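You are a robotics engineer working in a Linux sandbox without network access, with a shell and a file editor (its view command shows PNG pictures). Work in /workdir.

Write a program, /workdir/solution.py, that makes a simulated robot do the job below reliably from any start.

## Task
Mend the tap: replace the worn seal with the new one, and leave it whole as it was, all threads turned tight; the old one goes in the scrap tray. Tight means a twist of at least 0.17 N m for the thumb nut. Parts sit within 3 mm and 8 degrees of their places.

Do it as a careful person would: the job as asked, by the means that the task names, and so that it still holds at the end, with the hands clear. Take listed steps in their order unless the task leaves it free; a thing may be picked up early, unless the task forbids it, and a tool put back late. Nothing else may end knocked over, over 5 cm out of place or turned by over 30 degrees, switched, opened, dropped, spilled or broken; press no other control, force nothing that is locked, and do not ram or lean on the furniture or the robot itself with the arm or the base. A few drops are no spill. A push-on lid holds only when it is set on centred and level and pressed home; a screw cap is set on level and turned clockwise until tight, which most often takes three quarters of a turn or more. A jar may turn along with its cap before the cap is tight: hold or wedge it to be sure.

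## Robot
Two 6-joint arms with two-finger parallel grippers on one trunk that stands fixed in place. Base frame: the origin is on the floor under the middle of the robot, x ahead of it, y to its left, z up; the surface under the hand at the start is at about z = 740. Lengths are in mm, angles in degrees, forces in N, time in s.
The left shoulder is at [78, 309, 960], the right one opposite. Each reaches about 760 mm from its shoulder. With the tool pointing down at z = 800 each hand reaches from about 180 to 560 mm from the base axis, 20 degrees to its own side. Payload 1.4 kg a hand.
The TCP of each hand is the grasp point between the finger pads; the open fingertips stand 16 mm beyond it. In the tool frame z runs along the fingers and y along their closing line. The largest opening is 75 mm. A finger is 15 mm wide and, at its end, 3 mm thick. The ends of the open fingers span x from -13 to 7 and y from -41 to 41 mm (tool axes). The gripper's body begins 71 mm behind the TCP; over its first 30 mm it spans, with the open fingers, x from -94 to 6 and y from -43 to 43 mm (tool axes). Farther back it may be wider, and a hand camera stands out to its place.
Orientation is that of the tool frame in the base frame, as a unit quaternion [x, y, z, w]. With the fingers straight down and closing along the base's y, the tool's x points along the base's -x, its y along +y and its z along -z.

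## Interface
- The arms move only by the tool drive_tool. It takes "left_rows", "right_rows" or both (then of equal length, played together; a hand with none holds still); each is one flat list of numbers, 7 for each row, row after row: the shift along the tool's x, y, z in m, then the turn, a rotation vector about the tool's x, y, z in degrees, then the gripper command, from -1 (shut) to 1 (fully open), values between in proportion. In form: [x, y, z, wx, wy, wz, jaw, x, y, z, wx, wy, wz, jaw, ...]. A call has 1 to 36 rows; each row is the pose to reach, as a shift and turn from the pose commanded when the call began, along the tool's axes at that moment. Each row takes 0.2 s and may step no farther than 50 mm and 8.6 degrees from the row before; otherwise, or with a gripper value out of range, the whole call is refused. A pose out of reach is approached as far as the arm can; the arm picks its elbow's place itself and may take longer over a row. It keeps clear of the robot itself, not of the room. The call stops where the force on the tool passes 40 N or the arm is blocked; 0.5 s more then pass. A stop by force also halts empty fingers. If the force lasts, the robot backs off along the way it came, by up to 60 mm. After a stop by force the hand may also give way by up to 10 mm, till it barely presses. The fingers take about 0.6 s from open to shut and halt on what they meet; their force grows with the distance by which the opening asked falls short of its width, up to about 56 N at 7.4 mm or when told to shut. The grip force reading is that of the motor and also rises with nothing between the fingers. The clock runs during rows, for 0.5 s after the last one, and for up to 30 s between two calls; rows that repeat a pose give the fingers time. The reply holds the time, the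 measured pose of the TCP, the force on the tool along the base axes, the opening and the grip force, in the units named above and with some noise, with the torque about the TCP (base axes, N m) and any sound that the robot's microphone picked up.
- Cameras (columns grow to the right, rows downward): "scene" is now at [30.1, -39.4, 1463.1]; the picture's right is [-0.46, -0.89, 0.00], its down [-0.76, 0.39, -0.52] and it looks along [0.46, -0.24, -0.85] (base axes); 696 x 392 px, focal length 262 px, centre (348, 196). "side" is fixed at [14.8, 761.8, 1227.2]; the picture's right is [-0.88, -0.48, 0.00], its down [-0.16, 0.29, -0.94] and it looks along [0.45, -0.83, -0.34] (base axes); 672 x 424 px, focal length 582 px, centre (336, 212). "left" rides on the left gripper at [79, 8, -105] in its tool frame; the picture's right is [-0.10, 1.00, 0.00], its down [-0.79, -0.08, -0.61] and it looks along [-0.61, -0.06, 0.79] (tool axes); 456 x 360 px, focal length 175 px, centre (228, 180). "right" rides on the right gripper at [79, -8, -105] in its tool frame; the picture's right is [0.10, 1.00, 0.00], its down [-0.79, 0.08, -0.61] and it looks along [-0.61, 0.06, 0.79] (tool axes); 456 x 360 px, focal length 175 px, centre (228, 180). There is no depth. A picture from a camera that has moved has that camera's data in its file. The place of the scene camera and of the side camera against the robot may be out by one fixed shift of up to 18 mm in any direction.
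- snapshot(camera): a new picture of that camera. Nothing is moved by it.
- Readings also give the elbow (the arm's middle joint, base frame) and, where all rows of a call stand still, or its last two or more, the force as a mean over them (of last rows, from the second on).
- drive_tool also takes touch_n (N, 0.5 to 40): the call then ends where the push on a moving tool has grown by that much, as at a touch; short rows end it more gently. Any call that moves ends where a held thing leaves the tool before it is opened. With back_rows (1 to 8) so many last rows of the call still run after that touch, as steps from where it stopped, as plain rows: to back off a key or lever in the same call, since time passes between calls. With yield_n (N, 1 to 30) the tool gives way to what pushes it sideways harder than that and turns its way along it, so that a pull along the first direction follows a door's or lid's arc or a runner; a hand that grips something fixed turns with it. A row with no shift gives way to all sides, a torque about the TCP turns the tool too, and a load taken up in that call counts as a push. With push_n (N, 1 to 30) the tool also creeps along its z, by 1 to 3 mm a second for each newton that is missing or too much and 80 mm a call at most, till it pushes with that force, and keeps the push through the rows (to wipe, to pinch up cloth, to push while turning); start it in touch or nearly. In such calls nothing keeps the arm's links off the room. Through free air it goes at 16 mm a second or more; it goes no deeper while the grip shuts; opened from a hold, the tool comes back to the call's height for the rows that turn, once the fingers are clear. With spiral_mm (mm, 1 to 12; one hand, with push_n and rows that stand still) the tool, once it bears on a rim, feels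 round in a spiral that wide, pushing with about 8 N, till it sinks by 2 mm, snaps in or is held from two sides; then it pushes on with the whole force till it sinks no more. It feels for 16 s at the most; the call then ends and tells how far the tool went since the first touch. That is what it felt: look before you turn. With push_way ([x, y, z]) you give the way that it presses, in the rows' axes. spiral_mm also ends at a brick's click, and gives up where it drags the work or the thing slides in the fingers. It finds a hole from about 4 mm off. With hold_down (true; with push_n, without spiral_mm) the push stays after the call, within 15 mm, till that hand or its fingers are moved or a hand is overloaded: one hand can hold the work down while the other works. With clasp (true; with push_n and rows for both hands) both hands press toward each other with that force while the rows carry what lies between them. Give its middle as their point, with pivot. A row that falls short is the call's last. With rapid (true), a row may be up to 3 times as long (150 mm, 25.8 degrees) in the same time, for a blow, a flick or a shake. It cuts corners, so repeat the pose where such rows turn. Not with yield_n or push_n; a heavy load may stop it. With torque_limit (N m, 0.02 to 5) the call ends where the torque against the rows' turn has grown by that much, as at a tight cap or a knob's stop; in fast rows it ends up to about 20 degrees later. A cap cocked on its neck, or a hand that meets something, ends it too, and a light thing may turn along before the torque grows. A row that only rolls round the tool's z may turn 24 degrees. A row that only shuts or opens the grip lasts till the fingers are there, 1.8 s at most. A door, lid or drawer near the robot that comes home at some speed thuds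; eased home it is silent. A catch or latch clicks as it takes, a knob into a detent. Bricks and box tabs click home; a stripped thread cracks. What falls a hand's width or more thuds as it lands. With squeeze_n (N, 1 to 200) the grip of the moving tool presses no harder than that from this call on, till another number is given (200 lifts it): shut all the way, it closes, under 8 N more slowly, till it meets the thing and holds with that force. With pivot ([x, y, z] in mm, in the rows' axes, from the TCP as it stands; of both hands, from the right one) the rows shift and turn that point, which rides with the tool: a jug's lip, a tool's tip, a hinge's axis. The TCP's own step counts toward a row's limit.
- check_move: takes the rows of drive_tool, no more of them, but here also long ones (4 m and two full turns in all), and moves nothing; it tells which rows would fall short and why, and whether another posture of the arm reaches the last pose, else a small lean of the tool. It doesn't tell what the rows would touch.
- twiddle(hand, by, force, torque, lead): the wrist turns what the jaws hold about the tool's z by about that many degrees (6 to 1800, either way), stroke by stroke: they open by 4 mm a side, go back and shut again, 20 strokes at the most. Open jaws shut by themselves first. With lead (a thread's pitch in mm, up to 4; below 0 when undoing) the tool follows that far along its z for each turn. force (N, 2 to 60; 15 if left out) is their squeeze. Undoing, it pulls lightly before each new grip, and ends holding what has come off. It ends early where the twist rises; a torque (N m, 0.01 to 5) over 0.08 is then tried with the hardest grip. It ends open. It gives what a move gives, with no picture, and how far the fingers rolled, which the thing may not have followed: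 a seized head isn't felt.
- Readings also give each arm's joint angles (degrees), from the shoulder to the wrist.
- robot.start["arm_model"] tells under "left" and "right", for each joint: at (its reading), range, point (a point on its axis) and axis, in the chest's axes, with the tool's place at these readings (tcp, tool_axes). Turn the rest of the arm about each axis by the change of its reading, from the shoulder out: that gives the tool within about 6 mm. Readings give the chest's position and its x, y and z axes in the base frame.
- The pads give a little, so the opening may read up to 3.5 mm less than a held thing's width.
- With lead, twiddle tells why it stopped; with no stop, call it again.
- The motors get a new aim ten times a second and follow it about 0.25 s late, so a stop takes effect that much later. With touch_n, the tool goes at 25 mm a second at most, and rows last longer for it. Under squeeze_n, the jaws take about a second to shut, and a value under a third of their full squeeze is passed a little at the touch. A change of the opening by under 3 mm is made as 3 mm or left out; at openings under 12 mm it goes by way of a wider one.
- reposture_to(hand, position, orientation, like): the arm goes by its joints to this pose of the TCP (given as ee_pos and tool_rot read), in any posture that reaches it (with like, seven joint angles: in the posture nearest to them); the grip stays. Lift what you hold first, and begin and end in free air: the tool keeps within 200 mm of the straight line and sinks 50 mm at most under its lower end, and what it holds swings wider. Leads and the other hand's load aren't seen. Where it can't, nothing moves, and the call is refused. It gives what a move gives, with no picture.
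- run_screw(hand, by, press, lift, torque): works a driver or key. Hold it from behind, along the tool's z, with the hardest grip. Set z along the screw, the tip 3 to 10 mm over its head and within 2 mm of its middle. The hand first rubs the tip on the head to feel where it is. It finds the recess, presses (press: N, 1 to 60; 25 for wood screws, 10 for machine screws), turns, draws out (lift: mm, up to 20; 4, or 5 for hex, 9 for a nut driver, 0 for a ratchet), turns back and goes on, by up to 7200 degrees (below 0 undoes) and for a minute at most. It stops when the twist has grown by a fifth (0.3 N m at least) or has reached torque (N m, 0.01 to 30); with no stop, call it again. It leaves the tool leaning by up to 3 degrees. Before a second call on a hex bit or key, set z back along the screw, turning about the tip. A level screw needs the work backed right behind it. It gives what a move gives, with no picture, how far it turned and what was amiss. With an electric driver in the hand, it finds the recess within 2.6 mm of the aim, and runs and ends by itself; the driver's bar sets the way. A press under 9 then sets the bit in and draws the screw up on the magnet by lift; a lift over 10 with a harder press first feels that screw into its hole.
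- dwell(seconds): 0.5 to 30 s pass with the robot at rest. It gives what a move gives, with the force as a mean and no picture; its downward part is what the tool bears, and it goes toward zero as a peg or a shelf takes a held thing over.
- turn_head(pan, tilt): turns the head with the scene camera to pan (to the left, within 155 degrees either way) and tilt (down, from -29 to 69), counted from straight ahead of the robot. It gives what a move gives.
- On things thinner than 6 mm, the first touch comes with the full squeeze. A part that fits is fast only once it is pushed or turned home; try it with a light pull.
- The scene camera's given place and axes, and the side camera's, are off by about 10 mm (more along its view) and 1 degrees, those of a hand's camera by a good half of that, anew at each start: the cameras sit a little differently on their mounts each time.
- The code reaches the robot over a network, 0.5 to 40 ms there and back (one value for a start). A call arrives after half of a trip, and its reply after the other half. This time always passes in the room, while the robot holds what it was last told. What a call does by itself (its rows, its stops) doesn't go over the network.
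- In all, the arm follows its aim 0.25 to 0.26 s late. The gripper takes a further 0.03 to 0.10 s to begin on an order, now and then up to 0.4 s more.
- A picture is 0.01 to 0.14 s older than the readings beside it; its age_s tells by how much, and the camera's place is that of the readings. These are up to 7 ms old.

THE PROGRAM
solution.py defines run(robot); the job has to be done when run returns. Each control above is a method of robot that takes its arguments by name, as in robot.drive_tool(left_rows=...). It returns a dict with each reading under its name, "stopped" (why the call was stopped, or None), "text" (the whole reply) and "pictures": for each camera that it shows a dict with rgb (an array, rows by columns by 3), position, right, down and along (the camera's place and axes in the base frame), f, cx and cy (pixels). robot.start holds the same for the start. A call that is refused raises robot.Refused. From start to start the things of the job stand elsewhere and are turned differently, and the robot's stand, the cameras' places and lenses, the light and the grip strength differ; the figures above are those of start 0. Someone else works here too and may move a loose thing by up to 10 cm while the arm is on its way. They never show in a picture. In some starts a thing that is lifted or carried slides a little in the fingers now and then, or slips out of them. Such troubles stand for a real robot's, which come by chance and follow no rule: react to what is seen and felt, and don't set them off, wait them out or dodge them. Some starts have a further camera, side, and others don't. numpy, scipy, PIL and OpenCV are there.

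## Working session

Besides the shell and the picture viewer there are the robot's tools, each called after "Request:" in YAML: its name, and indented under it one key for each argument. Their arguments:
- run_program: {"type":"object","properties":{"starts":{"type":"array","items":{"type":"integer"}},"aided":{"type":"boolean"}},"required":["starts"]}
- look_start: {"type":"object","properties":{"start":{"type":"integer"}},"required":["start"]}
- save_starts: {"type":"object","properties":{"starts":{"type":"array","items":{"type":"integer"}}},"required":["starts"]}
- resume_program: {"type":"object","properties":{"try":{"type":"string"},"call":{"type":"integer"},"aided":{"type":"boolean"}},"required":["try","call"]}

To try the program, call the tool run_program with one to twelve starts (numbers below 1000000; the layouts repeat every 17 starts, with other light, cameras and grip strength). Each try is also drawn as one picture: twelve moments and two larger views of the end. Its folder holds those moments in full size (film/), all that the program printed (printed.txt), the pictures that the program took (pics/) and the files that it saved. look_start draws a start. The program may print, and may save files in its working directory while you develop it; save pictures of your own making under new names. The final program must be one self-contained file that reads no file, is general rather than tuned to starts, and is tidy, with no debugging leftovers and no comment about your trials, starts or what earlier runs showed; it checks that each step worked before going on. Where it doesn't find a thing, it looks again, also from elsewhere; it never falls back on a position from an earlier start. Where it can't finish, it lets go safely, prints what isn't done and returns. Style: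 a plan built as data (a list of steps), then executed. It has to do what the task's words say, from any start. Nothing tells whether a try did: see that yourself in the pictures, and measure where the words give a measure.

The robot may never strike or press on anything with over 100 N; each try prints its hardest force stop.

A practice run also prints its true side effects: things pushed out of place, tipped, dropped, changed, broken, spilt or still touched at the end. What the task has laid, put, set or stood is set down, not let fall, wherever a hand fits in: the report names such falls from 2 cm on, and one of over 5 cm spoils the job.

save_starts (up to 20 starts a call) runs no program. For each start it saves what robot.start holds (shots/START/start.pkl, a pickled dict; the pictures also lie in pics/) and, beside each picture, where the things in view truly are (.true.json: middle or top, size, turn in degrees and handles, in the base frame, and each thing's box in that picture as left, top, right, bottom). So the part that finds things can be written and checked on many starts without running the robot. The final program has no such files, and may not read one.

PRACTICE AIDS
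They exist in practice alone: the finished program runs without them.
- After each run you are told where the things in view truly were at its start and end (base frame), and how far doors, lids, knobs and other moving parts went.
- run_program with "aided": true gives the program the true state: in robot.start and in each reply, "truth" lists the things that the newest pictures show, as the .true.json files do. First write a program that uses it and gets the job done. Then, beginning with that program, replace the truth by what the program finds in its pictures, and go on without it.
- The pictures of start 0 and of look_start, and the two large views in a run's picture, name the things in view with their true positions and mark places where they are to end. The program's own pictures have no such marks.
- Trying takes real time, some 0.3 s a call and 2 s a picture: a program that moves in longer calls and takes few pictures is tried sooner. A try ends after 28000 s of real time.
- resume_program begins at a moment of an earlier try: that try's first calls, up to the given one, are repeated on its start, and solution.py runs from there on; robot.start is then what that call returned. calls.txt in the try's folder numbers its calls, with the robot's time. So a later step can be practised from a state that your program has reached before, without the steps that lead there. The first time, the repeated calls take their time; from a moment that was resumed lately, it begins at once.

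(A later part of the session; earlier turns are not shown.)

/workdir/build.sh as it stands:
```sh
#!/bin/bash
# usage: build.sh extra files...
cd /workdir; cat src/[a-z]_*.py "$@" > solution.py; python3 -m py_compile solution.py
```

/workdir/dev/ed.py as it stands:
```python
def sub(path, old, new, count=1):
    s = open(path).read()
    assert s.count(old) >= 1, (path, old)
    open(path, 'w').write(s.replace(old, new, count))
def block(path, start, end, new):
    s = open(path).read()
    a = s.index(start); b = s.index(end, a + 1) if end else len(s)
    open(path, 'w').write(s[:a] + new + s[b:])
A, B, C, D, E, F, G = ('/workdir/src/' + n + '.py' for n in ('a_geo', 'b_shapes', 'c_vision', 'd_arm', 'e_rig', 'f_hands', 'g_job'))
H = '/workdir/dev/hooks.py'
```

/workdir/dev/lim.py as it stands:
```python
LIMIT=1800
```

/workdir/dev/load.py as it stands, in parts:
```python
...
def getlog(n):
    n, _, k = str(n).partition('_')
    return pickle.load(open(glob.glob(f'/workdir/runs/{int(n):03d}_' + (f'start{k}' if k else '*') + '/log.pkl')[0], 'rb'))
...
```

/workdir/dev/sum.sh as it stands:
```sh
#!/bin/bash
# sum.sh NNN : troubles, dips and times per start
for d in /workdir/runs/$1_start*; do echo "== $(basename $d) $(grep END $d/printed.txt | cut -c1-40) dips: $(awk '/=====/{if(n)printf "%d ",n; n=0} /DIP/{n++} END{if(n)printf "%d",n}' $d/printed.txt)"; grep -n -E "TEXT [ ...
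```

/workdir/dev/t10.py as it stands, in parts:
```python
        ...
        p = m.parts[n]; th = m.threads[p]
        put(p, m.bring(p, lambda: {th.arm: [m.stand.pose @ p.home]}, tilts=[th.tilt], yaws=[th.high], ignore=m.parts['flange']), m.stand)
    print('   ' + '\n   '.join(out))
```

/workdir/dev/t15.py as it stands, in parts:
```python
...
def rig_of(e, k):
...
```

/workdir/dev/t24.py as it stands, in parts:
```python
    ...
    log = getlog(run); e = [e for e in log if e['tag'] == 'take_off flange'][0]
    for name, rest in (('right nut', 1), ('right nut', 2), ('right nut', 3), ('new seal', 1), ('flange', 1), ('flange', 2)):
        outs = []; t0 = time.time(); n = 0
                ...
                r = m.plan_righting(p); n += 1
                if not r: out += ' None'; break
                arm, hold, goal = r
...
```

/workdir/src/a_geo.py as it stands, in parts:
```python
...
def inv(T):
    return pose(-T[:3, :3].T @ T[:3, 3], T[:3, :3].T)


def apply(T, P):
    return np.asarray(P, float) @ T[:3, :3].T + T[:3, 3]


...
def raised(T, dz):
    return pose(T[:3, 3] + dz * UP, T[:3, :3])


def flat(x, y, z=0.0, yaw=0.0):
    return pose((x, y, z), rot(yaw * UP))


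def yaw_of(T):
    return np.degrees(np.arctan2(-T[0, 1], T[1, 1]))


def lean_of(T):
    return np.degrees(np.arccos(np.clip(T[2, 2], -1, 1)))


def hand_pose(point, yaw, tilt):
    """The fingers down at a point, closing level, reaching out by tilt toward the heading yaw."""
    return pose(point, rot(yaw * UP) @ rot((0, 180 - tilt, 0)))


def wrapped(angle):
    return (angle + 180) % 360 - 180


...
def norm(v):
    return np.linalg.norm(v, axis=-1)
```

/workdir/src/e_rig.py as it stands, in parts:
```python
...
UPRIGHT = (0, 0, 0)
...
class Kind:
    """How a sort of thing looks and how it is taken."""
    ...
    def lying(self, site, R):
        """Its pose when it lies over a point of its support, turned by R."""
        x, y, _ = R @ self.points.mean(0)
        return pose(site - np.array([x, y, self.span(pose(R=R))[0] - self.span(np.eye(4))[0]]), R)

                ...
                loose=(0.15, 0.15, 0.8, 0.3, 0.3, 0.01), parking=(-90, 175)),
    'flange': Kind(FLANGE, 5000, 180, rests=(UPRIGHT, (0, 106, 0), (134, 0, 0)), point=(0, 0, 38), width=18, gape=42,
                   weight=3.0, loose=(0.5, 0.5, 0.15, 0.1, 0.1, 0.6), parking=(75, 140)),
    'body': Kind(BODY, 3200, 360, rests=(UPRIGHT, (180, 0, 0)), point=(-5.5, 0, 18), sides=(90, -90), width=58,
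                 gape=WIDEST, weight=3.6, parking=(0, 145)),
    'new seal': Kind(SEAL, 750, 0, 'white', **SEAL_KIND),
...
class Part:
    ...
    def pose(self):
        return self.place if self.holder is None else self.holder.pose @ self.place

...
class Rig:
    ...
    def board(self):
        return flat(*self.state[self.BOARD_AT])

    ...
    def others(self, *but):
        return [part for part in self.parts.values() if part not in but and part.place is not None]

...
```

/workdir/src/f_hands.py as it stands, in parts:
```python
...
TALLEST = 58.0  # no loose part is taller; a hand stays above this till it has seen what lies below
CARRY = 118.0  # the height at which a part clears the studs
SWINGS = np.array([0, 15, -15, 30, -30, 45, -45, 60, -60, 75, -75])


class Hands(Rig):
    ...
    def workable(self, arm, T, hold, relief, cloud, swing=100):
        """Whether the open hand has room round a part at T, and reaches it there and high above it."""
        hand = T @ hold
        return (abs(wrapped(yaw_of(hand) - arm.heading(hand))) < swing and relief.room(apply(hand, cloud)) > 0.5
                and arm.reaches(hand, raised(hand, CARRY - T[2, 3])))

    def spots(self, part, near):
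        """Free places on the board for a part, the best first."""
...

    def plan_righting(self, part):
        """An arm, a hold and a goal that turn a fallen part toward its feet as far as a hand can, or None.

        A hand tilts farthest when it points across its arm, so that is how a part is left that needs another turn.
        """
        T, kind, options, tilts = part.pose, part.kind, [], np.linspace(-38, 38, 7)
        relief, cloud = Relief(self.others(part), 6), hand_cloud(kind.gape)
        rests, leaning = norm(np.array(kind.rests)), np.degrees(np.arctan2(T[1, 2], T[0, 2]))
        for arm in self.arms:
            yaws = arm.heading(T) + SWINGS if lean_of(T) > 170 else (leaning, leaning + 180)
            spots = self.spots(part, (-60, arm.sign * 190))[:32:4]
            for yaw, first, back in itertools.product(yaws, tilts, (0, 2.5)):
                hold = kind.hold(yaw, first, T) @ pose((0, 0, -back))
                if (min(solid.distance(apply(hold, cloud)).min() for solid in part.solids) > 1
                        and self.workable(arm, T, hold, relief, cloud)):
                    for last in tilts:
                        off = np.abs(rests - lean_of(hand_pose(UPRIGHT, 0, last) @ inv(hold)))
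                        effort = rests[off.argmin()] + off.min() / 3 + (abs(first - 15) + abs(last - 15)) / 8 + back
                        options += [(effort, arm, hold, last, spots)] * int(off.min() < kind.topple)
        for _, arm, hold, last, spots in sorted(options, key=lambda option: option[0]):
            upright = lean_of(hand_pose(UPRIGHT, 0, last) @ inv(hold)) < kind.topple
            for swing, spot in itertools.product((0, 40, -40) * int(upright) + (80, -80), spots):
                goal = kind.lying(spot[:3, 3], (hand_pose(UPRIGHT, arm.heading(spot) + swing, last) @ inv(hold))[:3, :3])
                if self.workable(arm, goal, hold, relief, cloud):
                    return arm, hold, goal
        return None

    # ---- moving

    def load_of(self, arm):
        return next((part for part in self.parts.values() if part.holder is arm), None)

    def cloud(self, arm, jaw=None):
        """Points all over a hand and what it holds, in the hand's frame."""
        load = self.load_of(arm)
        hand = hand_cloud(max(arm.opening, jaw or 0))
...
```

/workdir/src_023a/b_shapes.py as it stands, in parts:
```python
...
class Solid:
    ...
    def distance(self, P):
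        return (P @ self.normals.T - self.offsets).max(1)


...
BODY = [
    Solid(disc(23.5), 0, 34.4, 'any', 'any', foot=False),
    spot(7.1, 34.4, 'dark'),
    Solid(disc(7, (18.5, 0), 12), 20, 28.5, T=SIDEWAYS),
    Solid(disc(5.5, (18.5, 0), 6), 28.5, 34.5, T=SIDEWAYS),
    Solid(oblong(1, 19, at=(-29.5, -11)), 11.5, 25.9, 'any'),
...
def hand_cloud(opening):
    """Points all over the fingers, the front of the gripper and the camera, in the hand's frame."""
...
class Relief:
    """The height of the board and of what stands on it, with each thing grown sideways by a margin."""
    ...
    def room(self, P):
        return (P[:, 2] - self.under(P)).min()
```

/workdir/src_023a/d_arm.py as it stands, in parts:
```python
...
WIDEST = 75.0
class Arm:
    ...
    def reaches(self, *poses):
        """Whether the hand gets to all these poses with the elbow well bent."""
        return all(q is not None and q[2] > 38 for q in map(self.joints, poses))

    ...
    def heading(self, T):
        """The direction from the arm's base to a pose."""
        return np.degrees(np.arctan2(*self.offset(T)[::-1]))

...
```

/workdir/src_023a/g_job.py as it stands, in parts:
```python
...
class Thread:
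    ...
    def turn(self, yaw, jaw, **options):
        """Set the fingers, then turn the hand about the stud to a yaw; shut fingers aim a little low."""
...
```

```bash
cd /workdir/dev && cat > e1.py <<'E'
from ed import *
block(F, "    def plan_righting(self, part):", "    # ---- moving", '''    def plan_righting(self, part):
        """An arm, a hold and a goal that turn a fallen part toward its feet as far as a hand can, or None."""
        T, kind, options = part.pose, part.kind, []
        relief, cloud = Relief(self.others(part), 6), hand_cloud(kind.gape)
        rests, leaning = norm(np.array(kind.rests)), np.degrees(np.arctan2(T[1, 2], T[0, 2]))
        for arm in self.arms:
            ways = [(leaning + half + skew, abs(skew)) for half in (0, 180) for skew in (0, 22, -22)]
            ways = [(yaw, 0) for yaw in arm.heading(T) + SWINGS] if lean_of(T) > 170 else ways
            places = self.turning_places(part, arm, relief, cloud)
            for (yaw, skew), first, back in itertools.product(ways, RIGHTING_TILTS, (0, 2.5)):
                hold = kind.hold(yaw, first, T) @ pose((0, 0, -back))
                if (min(solid.distance(apply(hold, cloud)).min() for solid in part.solids) > 1
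                        and self.workable(arm, T, hold, relief, cloud)):
                    for last in RIGHTING_TILTS:
                        turned = hand_pose(UPRIGHT, 0, last) @ inv(hold)
                        off = np.abs(rests - lean_of(turned))
                        effort = (rests[off.argmin()] + off.min() / 3 + 4.5 * skew + back
                                  + (abs(first - 15) + abs(last - 15)) / 8)
                        options += [(effort, arm, hold, turned, places)] * int(off.min() < kind.topple)
        for _, arm, hold, turned, places in sorted(options, key=lambda option: option[0]):
            for place in places:
                goal = kind.lying(place[:3, 3], (place @ turned)[:3, :3])
                if self.workable(arm, goal, hold, relief, cloud):
                    return arm, hold, goal
        return None

    def turning_places(self, part, arm, relief, cloud):
        """Free places, each with a heading across the arm at which the hand can tilt all the way to both sides."""
        places = (flat(*spot[:3, 3], arm.heading(spot) + swing)
                  for spot in self.spots(part, (-60, arm.sign * 170))[::5] for swing in (75, -75))
        holds = [hand_pose((0, 0, 14), 0, tilt) for tilt in RIGHTING_TILTS[[0, -1]]]
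        roomy = (place for place in places if all(self.workable(arm, place, hold, relief, cloud) for hold in holds))
        return list(itertools.islice(roomy, 4))

''')
sub(F, "SWINGS = np.array([0, 15, -15, 30, -30, 45, -45, 60, -60, 75, -75])\n", "SWINGS = np.array([0, 15, -15, 30, -30, 45, -45, 60, -60, 75, -75])\nRIGHTING_TILTS = np.linspace(-38, 38, 7)\n")
sub(E, "rests=(UPRIGHT, (0, 106, 0), (134, 0, 0))", "rests=(UPRIGHT, (0, 106, 0))")
sub(E, """    'body': Kind(BODY, 3200, 360, rests=(UPRIGHT, (180, 0, 0)), point=(-5.5, 0, 18), sides=(90, -90), width=58,
                 gape=WIDEST, weight=3.6, parking=(0, 145)),""", """    'body': Kind(BODY, 3200, 360, point=(-5.5, 0, 18), sides=(90, -90), width=58, gape=WIDEST, weight=3.6,
                 parking=(0, 145)),""")
E
python3 e1.py; sed -i "s/, ('flange', 2))/)/" t24.py
(timeout 560 python3 t24.py 22_43 22_42 > /tmp/a.txt 2>&1 &); timeout 560 python3 t24.py 22_34 22_45; sleep 5; cat /tmp/a.txt
```

```text
22_34 right nut 39.0 [' l0/38>1', ' None', ' r25/13>1', ' l25/13>1'] 1.4s
22_34 right nut 90.0 [' l38/38>14', ' r13/38>39 r25/13>1', ' r25/25>39 r25/13>1', ' r13/13>90 r25/25>39 r25/13>1'] 1.3s
22_34 right nut 180.0 [' l38/38>104 l38/38>14', ' l38/38>104 l38/38>14', ' r13/13>180 r38/38>104 r25/25>39 r25/13>1', ' l38/38>104 l38/38>14'] 2.1s
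22_34 new seal 90.0 [' l38/38>14', ' l13/13>90 l38/38>14', ' r13/38>39', ' l13/13>90 l38/38>14'] 1.2s
22_34 flange 106.0 [' None', ' None', ' None', ' None'] 1.4s
22_45 right nut 39.0 [' r25/13>1', ' l25/13>1', ' l13/38>14', ' r13/25>1'] 1.4s
22_45 right nut 90.0 [' r25/25>39 l38/0>1', ' l13/13>90 l38/38>14', ' l0/38>52 l38/0>1', ' l38/38>14'] 1.4s
22_45 right nut 180.0 [' l38/38>104 l38/38>14', ' l38/38>104 l38/38>14', ' r38/38>104 l38/38>14', ' l38/38>104 l38/38>14'] 1.9s
22_45 new seal 90.0 [' l38/38>14', ' l38/38>14', ' l13/13>90 l38/38>14', ' l38/38>14'] 1.5s
22_45 flange 106.0 [' None', ' None', ' None', ' l38/38>30'] 1.0s
22_43 right nut 39.0 [' l0/38>1', ' None', ' None', ' l25/13>1'] 1.6s
22_43 right nut 90.0 [' l38/38>14', ' l25/25>39 l38/0>1', ' None', ' l13/13>90 l38/38>14'] 1.5s
22_43 right nut 180.0 [' l38/38>104 l38/38>14', ' l38/38>104 l38/38>14', ' l38/38>104 l38/38>14', ' l38/38>104 l38/38>14'] 2.3s
22_43 new seal 90.0 [' l38/38>14', ' l13/13>90 l38/38>14', ' None', ' l13/13>90 l38/38>14'] 1.2s
22_43 flange 106.0 [' None', ' None', ' None', ' None'] 0.9s
22_42 right nut 39.0 [' None', ' None', ' None', ' None'] 1.6s
22_42 right nut 90.0 [' None', ' None', ' None', ' None'] 1.8s
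22_42 right nut 180.0 [' None', ' None', ' None', ' None'] 2.7s
22_42 new seal 90.0 [' l38/38>14', ' l38/38>14', ' l38/38>90 l13/38>39', ' l38/38>26'] 1.7s
22_42 flange 106.0 [' None', ' None', ' None', ' None'] 1.4s
```

```bash
cd /workdir/dev && cat > t25.py <<'E'
from t15 import *
rng = np.random.default_rng(1)
for run in ('22_42', '22_43', '22_34', '22_45'):
  log = getlog(run); e = [e for e in log if e['tag'] == 'take_off flange'][0]
  m = rig_of(e, int(run[3:])); print(run, m.board[:3, 3], {k: p.pose[:3, 3].round().tolist() for k, p in m.parts.items()})
  for name in ('right nut', 'new seal', 'flange'):
    p = m.parts[name]
    relief, cloud = Relief(m.others(p), 6), hand_cloud(p.kind.gape)
    for arm in m.arms:
        print(name, arm.side, [(T[:2, 3].round().tolist(), round(yaw_of(T) - arm.heading(T))) for T in m.turning_places(p, arm, relief, cloud)])
E
python3 t25.py
```

```text
22_42 [523.51  54.49 752.19] {'stand': [-0.0, -0.0, 0.0], 'tray': [-3.0, -267.0, 0.0], 'new seal': [-107.0, 182.0, 0.0], 'worn seal': [-0.0, -0.0, 46.0], 'body': [-0.0, -0.0, 50.0], 'flange': [-0.0, -1.0, 85.0], 'left nut': [-41.0, 137.0, 0.0], 'right nut': [-89.0, -180.0, 0.0]}
right nut left []
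right nut right []
new seal left [([-90.0, 195.0], 75), ([-90.0, 195.0], -75), ([-90.0, 180.0], 75)]
new seal right []
flange left []
flange right []
22_43 [511.12 108.96 756.32] {'stand': [-1.0, -0.0, 0.0], 'tray': [-2.0, -266.0, 0.0], 'new seal': [42.0, 227.0, 0.0], 'worn seal': [-1.0, -0.0, 46.0], 'body': [-1.0, -0.0, 50.0], 'flange': [-1.0, -1.0, 85.0], 'left nut': [-91.0, 180.0, 0.0], 'right nut': [-92.0, -179.0, -0.0]}
right nut left [([-90.0, 105.0], 75), ([-90.0, 285.0], 75), ([-90.0, 285.0], -75)]
right nut right []
new seal left [([-75.0, 255.0], 75), ([-75.0, 255.0], -75), ([-90.0, 285.0], 75), ([-90.0, 285.0], -75)]
new seal right []
flange left []
flange right []
22_34 [476.2  -49.35 750.45] {'stand': [-0.0, 0.0, 0.0], 'tray': [-2.0, -267.0, 0.0], 'new seal': [-116.0, 171.0, 0.0], 'worn seal': [-0.0, 0.0, 46.0], 'body': [-0.0, 0.0, 50.0], 'flange': [0.0, 1.0, 85.0], 'left nut': [-45.0, 179.0, 0.0], 'right nut': [-90.0, -180.0, 0.0]}
right nut left [([-75.0, 240.0], 75), ([-75.0, 240.0], -75), ([-45.0, 255.0], 75), ([-45.0, 255.0], -75)]
right nut right [([-90.0, -210.0], 75)]
new seal left [([-75.0, 255.0], 75), ([-75.0, 255.0], -75), ([-90.0, 210.0], 75), ([-60.0, 240.0], 75)]
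new seal right [([-90.0, -300.0], -75)]
flange left []
flange right []
22_45 [419.82  48.94 751.87] {'stand': [-0.0, 0.0, 0.0], 'tray': [-2.0, -266.0, 0.0], 'new seal': [1.0, 153.0, 0.0], 'worn seal': [-0.0, 0.0, 46.0], 'body': [-0.0, 0.0, 50.0], 'flange': [-0.0, 1.0, 84.0], 'left nut': [-91.0, 180.0, 0.0], 'right nut': [-95.0, -183.0, -0.0]}
right nut left [([-45.0, 225.0], 75), ([-45.0, 225.0], -75), ([-30.0, 210.0], 75), ([-30.0, 210.0], -75)]
right nut right [([-90.0, -315.0], -75)]
new seal left [([-15.0, 165.0], 75), ([-30.0, 150.0], 75), ([-30.0, 180.0], 75), ([-45.0, 150.0], 75)]
new seal right []
flange left [([-45.0, 255.0], 75), ([-45.0, 255.0], -75), ([-60.0, 270.0], 75), ([-60.0, 270.0], -75)]
flange right []
```

```bash
cd /workdir/dev && cat > e1.py <<'E'
from ed import *
block(F, "    def turning_places(", "    # ---- moving", '''    def turning_places(self, part, arm, relief, cloud):
        """Free places with a heading for the hand, first those at which it can tilt farthest for another turn."""
        places = [flat(*spot[:3, 3], arm.heading(spot) + swing)
                  for spot in self.spots(part, (-80, arm.sign * 200))[:60:5] for swing in (0, 45, -45, 88, -88)]
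        holds = [hand_pose((0, 0, 14), 0, tilt) for tilt in (-38, -25, 25, 38)]
        return sorted(places, key=lambda place: -sum(self.workable(arm, place, hold, relief, cloud) for hold in holds))

''')
sub(F, '''        """Whether the open hand has room round a part at T, and reaches it there and high above it."""
        hand = T @ hold
        return (abs(wrapped(yaw_of(hand) - arm.heading(hand))) < swing and relief.room(apply(hand, cloud)) > 0.5
                and arm.reaches(hand, raised(hand, CARRY - T[2, 3])))''', '''        """Whether the open hand has room round a part at T, and reaches it there and well above it."""
        hand = T @ hold
        return (abs(wrapped(yaw_of(hand) - arm.heading(hand))) < swing and relief.room(apply(hand, cloud)) > 0.5
                and arm.reaches(hand, raised(hand, CARRY - T[2, 3] if lean_of(T) < 1 else TALLEST + 10)))''')
E
python3 e1.py
(timeout 560 python3 t24.py 22_43 22_42 > /tmp/a.txt 2>&1 &); timeout 560 python3 t24.py 22_34 22_45; sleep 15; cat /tmp/a.txt
```

```text
22_34 right nut 39.0 [' l13/25>1', ' None', ' r25/13>1', ' l25/13>1'] 2.2s
22_34 right nut 90.0 [' l38/38>14', ' r13/38>39 r25/13>1', ' r25/25>39 r38/0>1', ' r13/13>90 r38/38>14'] 2.2s
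22_34 right nut 180.0 [' l38/38>104 l38/38>14', ' l38/38>104 l38/38>14', ' r38/38>104 r38/38>14', ' l38/38>104 l38/38>14'] 3.1s
22_34 new seal 90.0 [' l38/38>14', ' l13/13>90 l38/38>14', ' r13/38>39', ' l13/13>90 l38/38>14'] 2.2s
22_34 flange 106.0 [' l13/13>106 l38/38>30', ' r25/25>106 r38/38>30', ' r13/13>106 r13/13>106 r13/13>106 r13/13>106', ' l38/38>30'] 2.7s
22_45 right nut 39.0 [' r25/13>1', ' l25/13>1', ' l13/38>14', ' r13/25>1'] 2.1s
22_45 right nut 90.0 [' r25/25>39 l38/0>1', ' l13/13>90 l38/38>14', ' l0/38>52 l25/13>1', ' l38/38>14'] 2.2s
22_45 right nut 180.0 [' l38/38>104 l38/38>14', ' l38/38>104 l38/38>14', ' r38/38>104 r25/25>39 r13/25>1', ' l38/38>104 l38/38>14'] 2.8s
22_45 new seal 90.0 [' l38/38>14', ' l38/38>14', ' l13/13>90 l38/38>14', ' l38/38>14'] 2.3s
22_45 flange 106.0 [' r13/13>106 r13/13>106 r13/13>106 r13/13>106', ' r25/25>106 r38/38>30', ' r13/13>106 r38/38>30', ' l38/38>30'] 2.9s
22_43 right nut 39.0 [' l13/25>1', ' None', ' r38/0>1', ' l25/13>1'] 2.1s
22_43 right nut 90.0 [' l38/38>14', ' l25/25>39 l25/13>1', ' r25/25>39 r25/13>1', ' l13/13>90 l25/25>39 l38/0>1'] 2.0s
22_43 right nut 180.0 [' l38/38>104 l38/38>14', ' l38/38>104 l38/38>14', ' l38/38>104 l38/38>14', ' l38/38>104 l38/38>14'] 2.8s
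22_43 new seal 90.0 [' l38/38>14', ' l13/13>90 l38/38>14', ' None', ' l13/13>90 l38/38>14'] 2.3s
22_43 flange 106.0 [' l38/38>30', ' None', ' None', ' l38/38>30'] 2.6s
22_42 right nut 39.0 [' r25/13>1', ' l25/13>1', ' l13/38>14', ' r38/13>18'] 2.3s
22_42 right nut 90.0 [' r38/13>44 r0/38>1', ' l13/13>90 l38/38>14', ' None', ' l13/38>39 l38/0>1'] 2.3s
22_42 right nut 180.0 [' r38/38>104 r38/38>14', ' l38/38>104 l38/38>14', ' r38/38>104 r38/38>14', ' l38/38>104 l38/38>14'] 2.9s
22_42 new seal 90.0 [' l38/38>14', ' l38/38>14', ' l38/38>90 l38/38>14', ' l38/38>26'] 2.5s
22_42 flange 106.0 [' None', ' r25/25>106 r25/25>106 r25/25>106 r25/25>106', ' None', ' l38/38>30'] 3.2s
```

```bash
cd /workdir/dev && cat > e1.py <<'E'
from ed import *
block(F, "    def plan_righting(self, part):", "    def turning_places(", '''    def plan_righting(self, part):
        """An arm, a hold and a goal that turn a fallen part toward its feet as far as a hand can, or None."""
        T, kind, options, tilts = part.pose, part.kind, [], np.linspace(-38, 38, 7)
        relief, cloud = Relief(self.others(part), 6), hand_cloud(kind.gape)
        rests, yaws = norm(np.array(kind.rests)), np.degrees(np.arctan2(T[1, 2], T[0, 2])) + np.arange(0, 360, 22.5)
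        for arm in self.arms:
            places = self.turning_places(part, arm, relief, cloud)
            for yaw, first, back in itertools.product(yaws, tilts, (0, 2.5)):
                hold = kind.hold(yaw, first, T) @ pose((0, 0, -back))
                skew = abs(hold[2, 1])
                if (skew < 0.46 and min(solid.distance(apply(hold, cloud)).min() for solid in part.solids) > 1
                        and self.workable(arm, T, hold, relief, cloud)):
                    for last in tilts:
                        turned = hand_pose(UPRIGHT, 0, last) @ inv(hold)
                        off = np.abs(rests - lean_of(turned))
                        strain = back + (abs(first - 15) + abs(last - 15)) / 8
                        effort = rests[off.argmin()] + off.min() / 3 + 250 * skew + strain
                        options += [(effort, arm, hold, turned, places)] * int(off.min() < kind.topple)
        for _, arm, hold, turned, places in sorted(options, key=lambda option: option[0]):
            for place in places:
                goal = kind.lying(place[:3, 3], (place @ turned)[:3, :3])
                if self.workable(arm, goal, hold, relief, cloud):
                    return arm, hold, goal
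        return None

''')
sub(F, "RIGHTING_TILTS = np.linspace(-38, 38, 7)\n", "")
E
python3 e1.py; sed -i "s/if not r: out += ' None'; break/if not r: out += f' None@{p.pose[:2, 3].round()}'; break/" t24.py
sed -i "s/th.choose_tilt(); take(p, th.arm, .*)); m.put_aside(p)/th.lean(); take(p, th.arm, flat(0, 0, 0, th.high) @ th.hold); m.put_aside(p)/; s/tilts=\[th.tilt\]/tilts=[th.lean(18)]/" t10.py
(timeout 560 python3 t10.py 0 1 3 7 8 9 11 16 > /tmp/a.txt 2>&1 &); timeout 560 python3 t24.py 22_34 22_43 22_42; sleep 15; cat /tmp/a.txt; awk 'length > 120 {print FILENAME": "FNR}' ../src/*.py
```

```text
22_34 right nut 39.0 [' l13/25>1', ' r25/25>39 r25/13>1', ' r25/13>1', ' l25/13>1'] 2.8s
22_34 right nut 90.0 [' l38/38>14', ' r13/38>39 r25/13>1', ' r25/25>39 r38/0>1', ' r13/13>90 r38/38>14'] 2.3s
22_34 right nut 180.0 [' l38/38>104 l38/38>14', ' r38/38>104 r38/38>14', ' r38/38>104 r38/38>14', ' l38/38>104 l38/38>14'] 2.9s
22_34 new seal 90.0 [' l38/38>14', ' l13/13>90 l38/38>14', ' r13/38>39', ' l13/13>90 l38/38>14'] 2.2s
22_34 flange 106.0 [' l13/13>106 l38/38>30', ' r25/25>106 r38/38>30', ' r13/13>106 r13/13>106 r13/13>106 r13/13>106', ' l38/38>30'] 2.7s
22_43 right nut 39.0 [' r25/13>1', ' l25/13>1', ' l13/38>14', ' None@[  95. -136.]'] 2.4s
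22_43 right nut 90.0 [' r38/13>44 r0/38>1', ' l13/13>90 l25/25>39 l38/0>1', ' None@[ 64. 157.]', ' l38/38>14'] 2.2s
22_43 right nut 180.0 [' r38/38>104 r38/38>14', ' l38/38>104 l38/38>14', ' r38/38>104 r38/38>14', ' l38/38>104 l38/38>14'] 2.5s
22_43 new seal 90.0 [' l38/38>14', ' l38/38>14', ' l38/38>90 l38/38>14', ' l38/38>14'] 2.4s
22_43 flange 106.0 [' None@[  46. -158.]', ' r25/25>106 r25/25>106 r25/25>106 r25/25>106', ' None@[  47. -166.]', ' l38/38>30'] 2.8s
22_42 right nut 39.0 [' l13/38>14', ' r13/13>18', ' r13/38>14', ' r25/13>1'] 2.5s
22_42 right nut 90.0 [' l38/38>90 l38/38>14', ' l25/25>90 l38/38>14', ' l25/25>90 l25/25>39 l13/25>1', ' r25/25>90 r38/38>14'] 2.4s
22_42 right nut 180.0 [' l38/38>104 l38/38>14', ' l38/38>104 l38/38>14', ' r38/38>104 r38/38>14', ' r38/38>104 r38/38>14'] 2.8s
22_42 new seal 90.0 [' l13/38>39', ' r38/38>90 l38/38>14', ' l38/38>14', ' None@[   9. -133.]'] 2.2s
22_42 flange 106.0 [' l38/38>30', ' l38/38>30', ' None@[  -8. -137.]', ' l38/38>30'] 2.8s
0 [472. -50.]
   left nut l y44 t26 -> [-45 195]/-31 y0 0s
   right nut r y56 t26 -> [ -90 -180]/-70 y0 0s
   flange r y15 t20 -> [  45 -150]/-90 y-56 1s
   body l y-50 t25 -> [  0 150]/90 y26 1s
   worn seal r y15 t20 -> [   0 -265]/-48 y0 1s
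   new seal r y0 t20 -> [0 0]/-8 y15 1s
   body l y26 t25 -> [0 0]/-0 y-50 1s
   flange r y-15 t20 -> [0 0]/-0 y56 2s
   left nut l y0 t18 -> [ 0 46]/-0 y44 2s
   right nut r y0 t18 -> [  0 -46]/-0 y56 2s
1 [472. 100.]
   left nut l y28 t26 -> [-90 120]/-22 y0 0s
   right nut r y41 t28 -> [ -90 -180]/-48 y0 0s
   flange l y0 t20 -> [ 75 165]/-0 y-22 0s
   body l y-64 t20 -> [-45 270]/90 y-11 1s
   worn seal r y30 t30 -> [   0 -265]/-56 y0 1s
   new seal l y0 t20 -> [0 0]/-55 y-30 1s
   body l y-11 t20 -> [0 0]/-0 y-64 1s
   flange l y0 t20 -> [0 0]/-0 y22 1s
   left nut l y0 t18 -> [ 0 46]/-0 y28 1s
   right nut r y0 t28 -> [  0 -46]/-0 y41 2s
3 [472.  50.]
   left nut l y34 t26 -> [-90 180]/-20 y0 0s
   right nut r y46 t26 -> [ -90 -180]/-54 y0 0s
   flange l y0 t20 -> [  0 180]/-0 y-22 1s
   body l y-59 t20 -> [ 15 300]/90 y-7 1s
   worn seal r y15 t20 -> [   0 -265]/-44 y0 1s
   new seal l y-0 t20 -> [0 0]/-42 y-15 1s
   body l y-7 t20 -> [0 0]/-0 y-59 1s
   flange l y0 t20 -> [0 0]/-0 y22 1s
   left nut l y0 t18 -> [ 0 46]/-0 y34 1s
   right nut r y0 t18 -> [  0 -46]/-0 y46 1s
7 [422.   0.]
   left nut l y43 t26 -> [-90 180]/-32 y0 0s
   right nut r y47 t26 -> [ -90 -180]/-58 y0 0s
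   flange r y15 t20 -> [  45 -150]/-90 y-56 1s
   body l y-50 t20 -> [ 15 150]/90 y22 1s
   worn seal r y15 t20 -> [   0 -265]/-49 y0 1s
   new seal l y-30 t20 -> [0 0]/-12 y-15 1s
   body l y22 t20 -> [0 0]/-0 y-50 1s
   flange r y-15 t20 -> [0 0]/-0 y56 1s
   left nut l y0 t18 -> [ 0 46]/-0 y43 1s
   right nut r y-0 t18 -> [  0 -46]/0 y47 1s
8 [522.  50.]
   left nut l y32 t26 -> [-45 135]/-23 y0 0s
   right nut r y49 t32 -> [ -90 -180]/-57 y0 0s
   flange l y0 t20 -> [ 60 165]/-0 y-19 1s
   body l y-62 t25 -> [-15 285]/90 y-4 1s
   worn seal l y-30 t20 -> [ -90 -105]/15 y0 4s
   worn seal r y0 t20 -> [   0 -265]/-8 y0 4s
   new seal l y0 t20 -> [0 0]/-48 y-30 4s
   body l y-4 t25 -> [0 0]/-0 y-62 4s
   flange l y0 t20 -> [0 0]/-0 y19 5s
   left nut l y0 t18 -> [ 0 46]/-0 y32 5s
   right nut r y0 t32 -> [  0 -46]/-0 y49 5s
9 [522. 100.]
   left nut l y26 t26 -> [-90 180]/-11 y0 0s
   right nut r y45 t40 -> [ -90 -180]/-51 y0 0s
   flange l y0 t20 -> [-30 165]/-0 y-19 1s
   body l y-67 t20 -> [-30 300]/90 y-13 1s
   worn seal l y-30 t20 -> [ -90 -105]/14 y0 5s
   worn seal r y0 t20 -> [   0 -265]/-8 y0 6s
   new seal l y0 t20 -> [0 0]/-56 y-30 6s
   body l y-13 t20 -> [0 0]/-0 y-67 6s
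   flange l y0 t20 -> [0 0]/-0 y19 6s
   left nut l y-0 t18 -> [ 0 46]/-0 y26 6s
   right nut r y0 t40 -> [  0 -46]/-0 y45 6s
11 [422.  50.]
   left nut l y37 t26 -> [-90 180]/-22 y0 0s
   right nut r y42 t26 -> [ -90 -180]/-50 y0 0s
   flange l y0 t20 -> [ 75 165]/-0 y-24 0s
   body l y-55 t20 -> [-45 270]/90 y-4 1s
   worn seal r y0 t20 -> [   0 -265]/-31 y0 1s
   new seal l y0 t20 -> [0 0]/-35 y-15 1s
   body l y-4 t20 -> [0 0]/-0 y-55 1s
   flange l y0 t20 -> [0 0]/-0 y24 1s
   left nut l y0 t18 -> [ 0 46]/-0 y37 1s
   right nut r y-0 t18 -> [  0 -46]/-0 y42 1s
16 [422. 100.]
   left nut l y31 t26 -> [-90 180]/-12 y0 0s
   right nut r y38 t26 -> [ -90 -180]/-43 y0 0s
   flange l y0 t20 -> [-30 165]/-0 y-23 0s
   body l y-61 t20 -> [ 15 285]/90 y-13 1s
   worn seal r y0 t20 -> [   0 -265]/-27 y0 1s
   new seal l y0 t20 -> [0 0]/-43 y-15 1s
   body l y-13 t20 -> [0 0]/-0 y-61 1s
   flange l y0 t20 -> [0 0]/-0 y23 1s
   left nut l y-0 t18 -> [ 0 46]/-0 y31 1s
   right nut r y0 t18 -> [  0 -46]/-0 y38 1s
```

```bash
cd /workdir && ./build.sh dev/hooks.py dev/lim.py && sed -i 's/|^(survey|unscrew|take_off|scrap|mount|screw|stand_clear|check|Not done/|^(survey|unscrew|take off|scrap|mount|screw|stand clear|clearing|Not done/' dev/sum.sh
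```

```text
(no output)
```

Request:
run_program:
  starts: [51,52,53,54,55,58,59,60,61,62,66,67]
  aided: true

```text
start 51: the program ran to its end; ended at 833 s after 478 calls; force stops 0; side effects: none; picture: runs/023_start51/film.png
truly, at the start (base frame, mm): new seal middle [360.0, 120.0, 758.0], turned 81.0 degrees; valve body middle [467.0, -66.0, 819.0], turned -90.0 degrees; nozzle flange middle [472.0, -50.0, 865.0], turned -90.0 degrees; thumb nut middle [472.0, -4.0, 853.0], turned -90.0 degrees; thumb nut middle [472.0, -96.0, 853.0], turned -90.0 degrees; tap scrap top [472.0, -315.0, 756.0], turned -90.0 degrees; tap stand middle [472.0, -50.0, 804.0], turned -90.0 degrees; green parts board middle [472.0, -50.0, 746.0], turned -90.0 degrees; scrap tray middle [472.0, -315.0, 766.0], turned -90.0 degrees
truly, at the end (base frame, mm): new seal middle [360.0, 120.0, 758.0], turned 81.0 degrees; valve body middle [487.0, 96.0, 769.0], turned 0.0 degrees; nozzle flange middle [515.0, -201.0, 781.0], turned 180.0 degrees; thumb nut middle [427.0, 145.0, 760.0], turned -35.0 degrees; thumb nut middle [381.0, -227.0, 760.0], turned -155.0 degrees; worn seal middle [384.0, -171.0, 758.0], turned -128.0 degrees; tap scrap top [472.0, -315.0, 756.0], turned -90.0 degrees; scrap tray middle [472.0, -315.0, 766.0], turned -90.0 degrees; tap stand middle [472.0, -50.0, 804.0], turned -90.0 degrees; blue work t-shirt middle [655.0, 518.0, 784.0], its own corners (two of the hem, then the upper outer ends) [[749.0, 527.0, 745.0], [644.0, 499.0, 742.0], [735.0, 647.0, 752.0], [724.0, 458.0, 741.0]], the middle of its top edge [544.0, 550.0, 745.0], 12% lying open; green parts board middle [472.0, -50.0, 746.0], turned -90.0 degrees
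                                                                                                                                                                                                                                                                                                                                                                                                                                                                                                                                                                                                                                                                                                                                                                                                                                                                                                                                                                                                                                                                                                                                                                                                                                                                                                                                                                                                                                                                                                                                                                                                                                                                                                                                                                                                                                                                                                                                                                                                                                                                                                                                                                                                                                                                                                                                                                                                                                                                                                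                                                                                                  .

start 52: the program ran to its end; ended at 1237 s after 681 calls; force stops 0; side effects: none; picture: runs/023_start52/film.png
truly, at the start (base frame, mm): new seal middle [377.0, 297.0, 758.0], turned 131.0 degrees; valve body middle [466.0, 84.0, 819.0], turned -90.0 degrees; nozzle flange middle [472.0, 100.0, 865.0], turned -90.0 degrees; thumb nut middle [472.0, 146.0, 853.0], turned -90.0 degrees; thumb nut middle [472.0, 54.0, 853.0], turned -90.0 degrees; tap scrap top [472.0, -165.0, 756.0], turned -90.0 degrees; tap stand middle [472.0, 100.0, 804.0], turned -90.0 degrees; green parts board middle [472.0, 100.0, 746.0], turned -90.0 degrees; scrap tray middle [472.0, -165.0, 766.0], turned -90.0 degrees
truly, at the end (base frame, mm): new seal middle [471.0, 101.0, 804.0], turned 76.0 degrees; valve body middle [466.0, 84.0, 819.0], turned -89.0 degrees; nozzle flange middle [471.0, 101.0, 865.0], turned -88.0 degrees; thumb nut middle [471.0, 146.0, 853.0], turned -110.0 degrees; thumb nut middle [472.0, 54.0, 853.0], turned -113.0 degrees; worn seal middle [471.0, -165.0, 762.0], turned -146.0 degrees; tap scrap top [472.0, -165.0, 756.0], turned -90.0 degrees; scrap tray middle [472.0, -165.0, 766.0], turned -90.0 degrees; tap stand middle [471.0, 100.0, 804.0], turned -89.0 degrees; green parts board middle [472.0, 100.0, 746.0], turned -90.0 degrees
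                                                                                                                                                                                                                                                                                                                                                                                                                                                                                                                                                                                                                                                                                                                                                                                                                                                                                                                                                                                                                                                                                                                                                                                                                                                                                                                                                                                                                                                                                                                                                                                                                                                                                                                                                                                                                                                                                                                                                                                                                                                                                                                                                                                                                                                                                                                                                                                                                                                                                                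                                                                                                  .

start 53: the program ran to its end; ended at 1280 s after 699 calls; force stops 0; side effects: none; picture: runs/023_start53/film.png
truly, at the start (base frame, mm): new seal middle [510.0, 184.0, 758.0], turned 136.0 degrees; valve body middle [467.0, -66.0, 819.0], turned -90.0 degrees; nozzle flange middle [472.0, -50.0, 865.0], turned -90.0 degrees; thumb nut middle [472.0, -4.0, 853.0], turned -90.0 degrees; thumb nut middle [472.0, -96.0, 853.0], turned -90.0 degrees; tap scrap top [472.0, -315.0, 756.0], turned -90.0 degrees; tap stand middle [472.0, -50.0, 804.0], turned -90.0 degrees; green parts board middle [472.0, -50.0, 746.0], turned -90.0 degrees; scrap tray middle [472.0, -315.0, 766.0], turned -90.0 degrees; blue work t-shirt middle [655.0, 518.0, 784.0], its own corners (two of the hem, then the upper outer ends) [[749.0, 527.0, 745.0], [644.0, 499.0, 742.0], [735.0, 647.0, 752.0], [724.0, 458.0, 741.0]], the middle of its top edge [544.0, 550.0, 745.0], 12% lying open
truly, at the end (base frame, mm): new seal middle [472.0, -49.0, 804.0], turned 79.0 degrees; valve body middle [467.0, -65.0, 819.0], turned -90.0 degrees; nozzle flange middle [472.0, -49.0, 865.0], turned -90.0 degrees; thumb nut middle [471.0, -4.0, 853.0], turned -30.0 degrees; thumb nut middle [472.0, -96.0, 853.0], turned -111.0 degrees; worn seal middle [467.0, -313.0, 762.0], turned -153.0 degrees; tap scrap top [472.0, -315.0, 756.0], turned -90.0 degrees; scrap tray middle [472.0, -315.0, 766.0], turned -90.0 degrees; blue work t-shirt middle [655.0, 518.0, 784.0], its own corners (two of the hem, then the upper outer ends) [[749.0, 527.0, 745.0], [644.0, 499.0, 742.0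], [735.0, 647.0, 752.0], [724.0, 458.0, 741.0]], the middle of its top edge [544.0, 550.0, 745.0], 12% lying open; tap stand middle [472.0, -50.0, 804.0], turned -90.0 degrees; green parts board middle [472.0, -50.0, 746.0], turned -90.0 degrees
                                                                                                                                                                                                                                                                                                                                                                                                                                                                                                                                                                                                                                                                                                                                                                                                                                                                                                                                                                                                                                                                                                                                                                                                                                                                                                                                                                                                                                                                                                                                                                                                                                                                                                                                                                                                                                                                                                                                                                                                                                                                                                                                                                                                                                         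                                                                                                                                                                                                                                                                                                                                                         .

start 54: the program ran to its end; ended at 837 s after 478 calls; force stops 0; side effects: none; picture: runs/023_start54/film.png
truly, at the start (base frame, mm): new seal middle [543.0, 260.0, 758.0], turned -7.0 degrees; valve body middle [466.0, 34.0, 819.0], turned -90.0 degrees; nozzle flange middle [472.0, 50.0, 865.0], turned -90.0 degrees; thumb nut middle [472.0, 96.0, 853.0], turned -90.0 degrees; thumb nut middle [472.0, 4.0, 853.0], turned -90.0 degrees; tap scrap top [472.0, -215.0, 756.0], turned -90.0 degrees; tap stand middle [472.0, 50.0, 804.0], turned -90.0 degrees; green parts board middle [472.0, 50.0, 746.0], turned -90.0 degrees; scrap tray middle [472.0, -215.0, 766.0], turned -90.0 degrees
truly, at the end (base frame, mm): new seal middle [543.0, 260.0, 758.0], turned -7.0 degrees; valve body middle [500.0, 343.0, 769.0], turned 0.0 degrees; nozzle flange middle [473.0, 229.0, 781.0], turned -90.0 degrees; thumb nut middle [384.0, 231.0, 760.0], turned -109.0 degrees; thumb nut middle [381.0, -130.0, 760.0], turned -137.0 degrees; worn seal middle [443.0, -84.0, 758.0], turned -116.0 degrees; tap scrap top [472.0, -215.0, 756.0], turned -90.0 degrees; scrap tray middle [472.0, -215.0, 766.0], turned -90.0 degrees; tap stand middle [471.0, 51.0, 804.0], turned -89.0 degrees
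                                                                                                                                                                                                                                                                                                                                                                                                                                                                                                                                                                                                                                                                                                                                                                                                                                                                                                                                                                                                                                                                                                                                                                                                                                                                                                                                                                                                                                                                                                                                                                                                                                                                                                                                                                                                                                                                                                                                                                                                                                                                                                                                                                                                                                                                                                                                                                                                                                                                                                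                                                                                                  .

start 55: the program ran to its end; ended at 495 s after 254 calls; force stops 1, the hardest at 48 N; side effects: tap stand was pushed out of place; picture: runs/023_start55/film.png
truly, at the start (base frame, mm): new seal middle [496.0, 292.0, 758.0], turned -136.0 degrees; valve body middle [466.0, 84.0, 819.0], turned -90.0 degrees; nozzle flange middle [472.0, 100.0, 865.0], turned -90.0 degrees; thumb nut middle [472.0, 146.0, 853.0], turned -90.0 degrees; thumb nut middle [472.0, 54.0, 853.0], turned -90.0 degrees; tap scrap top [472.0, -165.0, 756.0], turned -90.0 degrees; tap stand middle [472.0, 100.0, 804.0], turned -90.0 degrees; scrap tray middle [472.0, -165.0, 766.0], turned -90.0 degrees; green parts board middle [472.0, 100.0, 746.0], turned -90.0 degrees
truly, at the end (base frame, mm): new seal middle [496.0, 292.0, 758.0], turned -136.0 degrees; valve body middle [403.0, -21.0, 819.0], turned -109.0 degrees; nozzle flange middle [414.0, -8.0, 865.0], turned -110.0 degrees; thumb nut middle [378.0, 284.0, 760.0], turned -18.0 degrees; thumb nut middle [397.0, -52.0, 859.0], turned -131.0 degrees; tap scrap top [472.0, -165.0, 756.0], turned -90.0 degrees; tap stand middle [413.0, -8.0, 804.0], turned -110.0 degrees; green parts board middle [472.0, 100.0, 746.0], turned -90.0 degrees; scrap tray middle [472.0, -165.0, 766.0], turned -90.0 degrees; tap leaflet middle [740.0, 169.0, 873.0], turned -91.0 degrees
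                                                                                                                                                                                                                                                                                                                                                                                                                                                                                                                                                                                                                                                                                                                                                                                                                                                                                                                                                                                                                                                                                                                                                                                                                                                                                                                                                                                                                                                                                                                                                                                                                                                                                                                                                                                                                                                                                                                                                                                                                                                                                                                                                                                                                                                                                                                                                                                                                                                                                                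                                                                                                  .

start 58: the program ran to its end; ended at 849 s after 485 calls; force stops 0; side effects: none; picture: runs/023_start58/film.png
truly, at the start (base frame, mm): new seal middle [441.0, 214.0, 758.0], turned -37.0 degrees; valve body middle [416.0, -16.0, 819.0], turned -90.0 degrees; nozzle flange middle [422.0, 0.0, 865.0], turned -90.0 degrees; thumb nut middle [422.0, 46.0, 853.0], turned -90.0 degrees; thumb nut middle [422.0, -46.0, 853.0], turned -90.0 degrees; tap scrap top [422.0, -265.0, 756.0], turned -90.0 degrees; tap stand middle [422.0, 0.0, 804.0], turned -90.0 degrees; green parts board middle [422.0, 0.0, 746.0], turned -90.0 degrees; scrap tray middle [422.0, -265.0, 766.0], turned -90.0 degrees; blue work t-shirt middle [605.0, 568.0, 784.0], its own corners (two of the hem, then the upper outer ends) [[699.0, 577.0, 745.0], [594.0, 549.0, 742.0], [685.0, 697.0, 752.0], [674.0, 508.0, 741.0]], the middle of its top edge [494.0, 600.0, 745.0], 12% lying open
truly, at the end (base frame, mm): new seal middle [441.0, 214.0, 758.0], turned -37.0 degrees; valve body middle [452.0, 143.0, 769.0], turned 0.0 degrees; nozzle flange middle [465.0, -151.0, 781.0], turned -180.0 degrees; thumb nut middle [332.0, 180.0, 760.0], turned -112.0 degrees; thumb nut middle [333.0, -179.0, 760.0], turned -142.0 degrees; worn seal middle [337.0, -121.0, 758.0], turned -110.0 degrees; tap scrap top [422.0, -265.0, 756.0], turned -90.0 degrees; scrap tray middle [422.0, -265.0, 766.0], turned -90.0 degrees; blue work t-shirt middle [605.0, 568.0, 784.0], its own corners (two of the hem, then the upper outer ends) [[699.0, 577.0, 745.0], [594.0, 549.0, 742.0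], [685.0, 697.0, 752.0], [674.0, 508.0, 741.0]], the middle of its top edge [494.0, 600.0, 745.0], 12% lying open; tap stand middle [422.0, 0.0, 804.0], turned -90.0 degrees
                                                                                                                                                                                                                                                                                                                                                                                                                                                                                                                                                                                                                                                                                                                                                                                                                                                                                                                                                                                                                                                                                                                                                                                                                                                                                                                                                                                                                                                                                                                                                                                                                                                                                                                                                                                                                                                                                                                                                                                                                                                                                                                                                                                                                                                                                                                 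                                                                                                                                                                                                                                                                                 .

start 59: the program ran to its end; ended at 957 s after 551 calls; force stops 0; side effects: none; picture: runs/023_start59/film.png
truly, at the start (base frame, mm): new seal middle [418.0, 232.0, 758.0], turned 6.0 degrees; valve body middle [516.0, 34.0, 819.0], turned -90.0 degrees; nozzle flange middle [522.0, 50.0, 865.0], turned -90.0 degrees; thumb nut middle [522.0, 96.0, 853.0], turned -90.0 degrees; thumb nut middle [522.0, 4.0, 853.0], turned -90.0 degrees; tap scrap top [522.0, -215.0, 756.0], turned -90.0 degrees; tap stand middle [522.0, 50.0, 804.0], turned -90.0 degrees; green parts board middle [522.0, 50.0, 746.0], turned -90.0 degrees; scrap tray middle [522.0, -215.0, 766.0], turned -90.0 degrees
truly, at the end (base frame, mm): new seal middle [418.0, 232.0, 758.0], turned 6.0 degrees; valve body middle [523.0, 313.0, 769.0], turned 0.0 degrees; nozzle flange middle [581.0, 199.0, 781.0], turned -90.0 degrees; thumb nut middle [478.0, 202.0, 760.0], turned 119.0 degrees; thumb nut middle [434.0, -127.0, 760.0], turned -137.0 degrees; worn seal middle [493.0, -86.0, 758.0], turned -78.0 degrees; tap scrap top [522.0, -215.0, 756.0], turned -90.0 degrees; scrap tray middle [522.0, -215.0, 766.0], turned -90.0 degrees
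                                                                                                                                                                                                                                                                                                                                                                                                                                                                                                                                                                                                                                                                                                                                                                                                                                                                                                                                                                                                                                                                                                                                                                                                                                                                                                                                                                                                                                                                                                                                                                                                                                                                                                                                                                                                                                                                                                                                                                                                                                                                                                                                                                                                                                                                                                                                                                                                                                                                                                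                                                                                                  .

start 60: the program ran to its end; ended at 462 s after 222 calls; force stops 0; side effects: none; picture: runs/023_start60/film.png
truly, at the start (base frame, mm): new seal middle [565.0, 325.0, 758.0], turned 72.0 degrees; valve body middle [516.0, 84.0, 819.0], turned -90.0 degrees; nozzle flange middle [522.0, 100.0, 865.0], turned -90.0 degrees; thumb nut middle [522.0, 146.0, 853.0], turned -90.0 degrees; thumb nut middle [522.0, 54.0, 853.0], turned -90.0 degrees; tap scrap top [522.0, -165.0, 756.0], turned -90.0 degrees; tap stand middle [522.0, 100.0, 804.0], turned -90.0 degrees; green parts board middle [522.0, 100.0, 746.0], turned -90.0 degrees; scrap tray middle [522.0, -165.0, 766.0], turned -90.0 degrees
truly, at the end (base frame, mm): new seal middle [565.0, 325.0, 758.0], turned 73.0 degrees; valve body middle [516.0, 84.0, 819.0], turned -90.0 degrees; nozzle flange middle [522.0, 99.0, 865.0], turned -90.0 degrees; thumb nut middle [429.0, 279.0, 760.0], turned -19.0 degrees; thumb nut middle [496.0, -122.0, 764.0], turned -108.0 degrees; tap scrap top [521.0, -189.0, 756.0], turned -84.0 degrees; scrap tray middle [521.0, -189.0, 766.0], turned -84.0 degrees; tap stand middle [522.0, 100.0, 804.0], turned -90.0 degrees; green parts board middle [522.0, 100.0, 746.0], turned -90.0 degrees; tap leaflet middle [799.0, 94.0, 873.0], turned -88.0 degrees
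                                                                                                                                                                                                                                                                                                                                                                                                                                                                                                                                                                                                                                                                                                                                                                                                                                                                                                                                                                                                                                                                                                                                                                                                                                                                                                                                                                                                                                                                                                                                                                                                                                                                                                                                                                                                                                                                                                                                                                                                                                                                                                                                                                                                                                                                                                                                                                                                                                                                                                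                                                                                                  .

start 61: the program ran to its end; ended at 512 s after 265 calls; force stops 0; side effects: none; picture: runs/023_start61/film.png
truly, at the start (base frame, mm): new seal middle [449.0, 273.0, 758.0], turned -24.0 degrees; valve body middle [516.0, 34.0, 819.0], turned -90.0 degrees; nozzle flange middle [522.0, 50.0, 865.0], turned -90.0 degrees; thumb nut middle [522.0, 96.0, 853.0], turned -90.0 degrees; thumb nut middle [522.0, 4.0, 853.0], turned -90.0 degrees; tap scrap top [522.0, -215.0, 756.0], turned -90.0 degrees; scrap tray middle [522.0, -215.0, 766.0], turned -90.0 degrees; tap stand middle [522.0, 50.0, 804.0], turned -90.0 degrees; green parts board middle [522.0, 50.0, 746.0], turned -90.0 degrees
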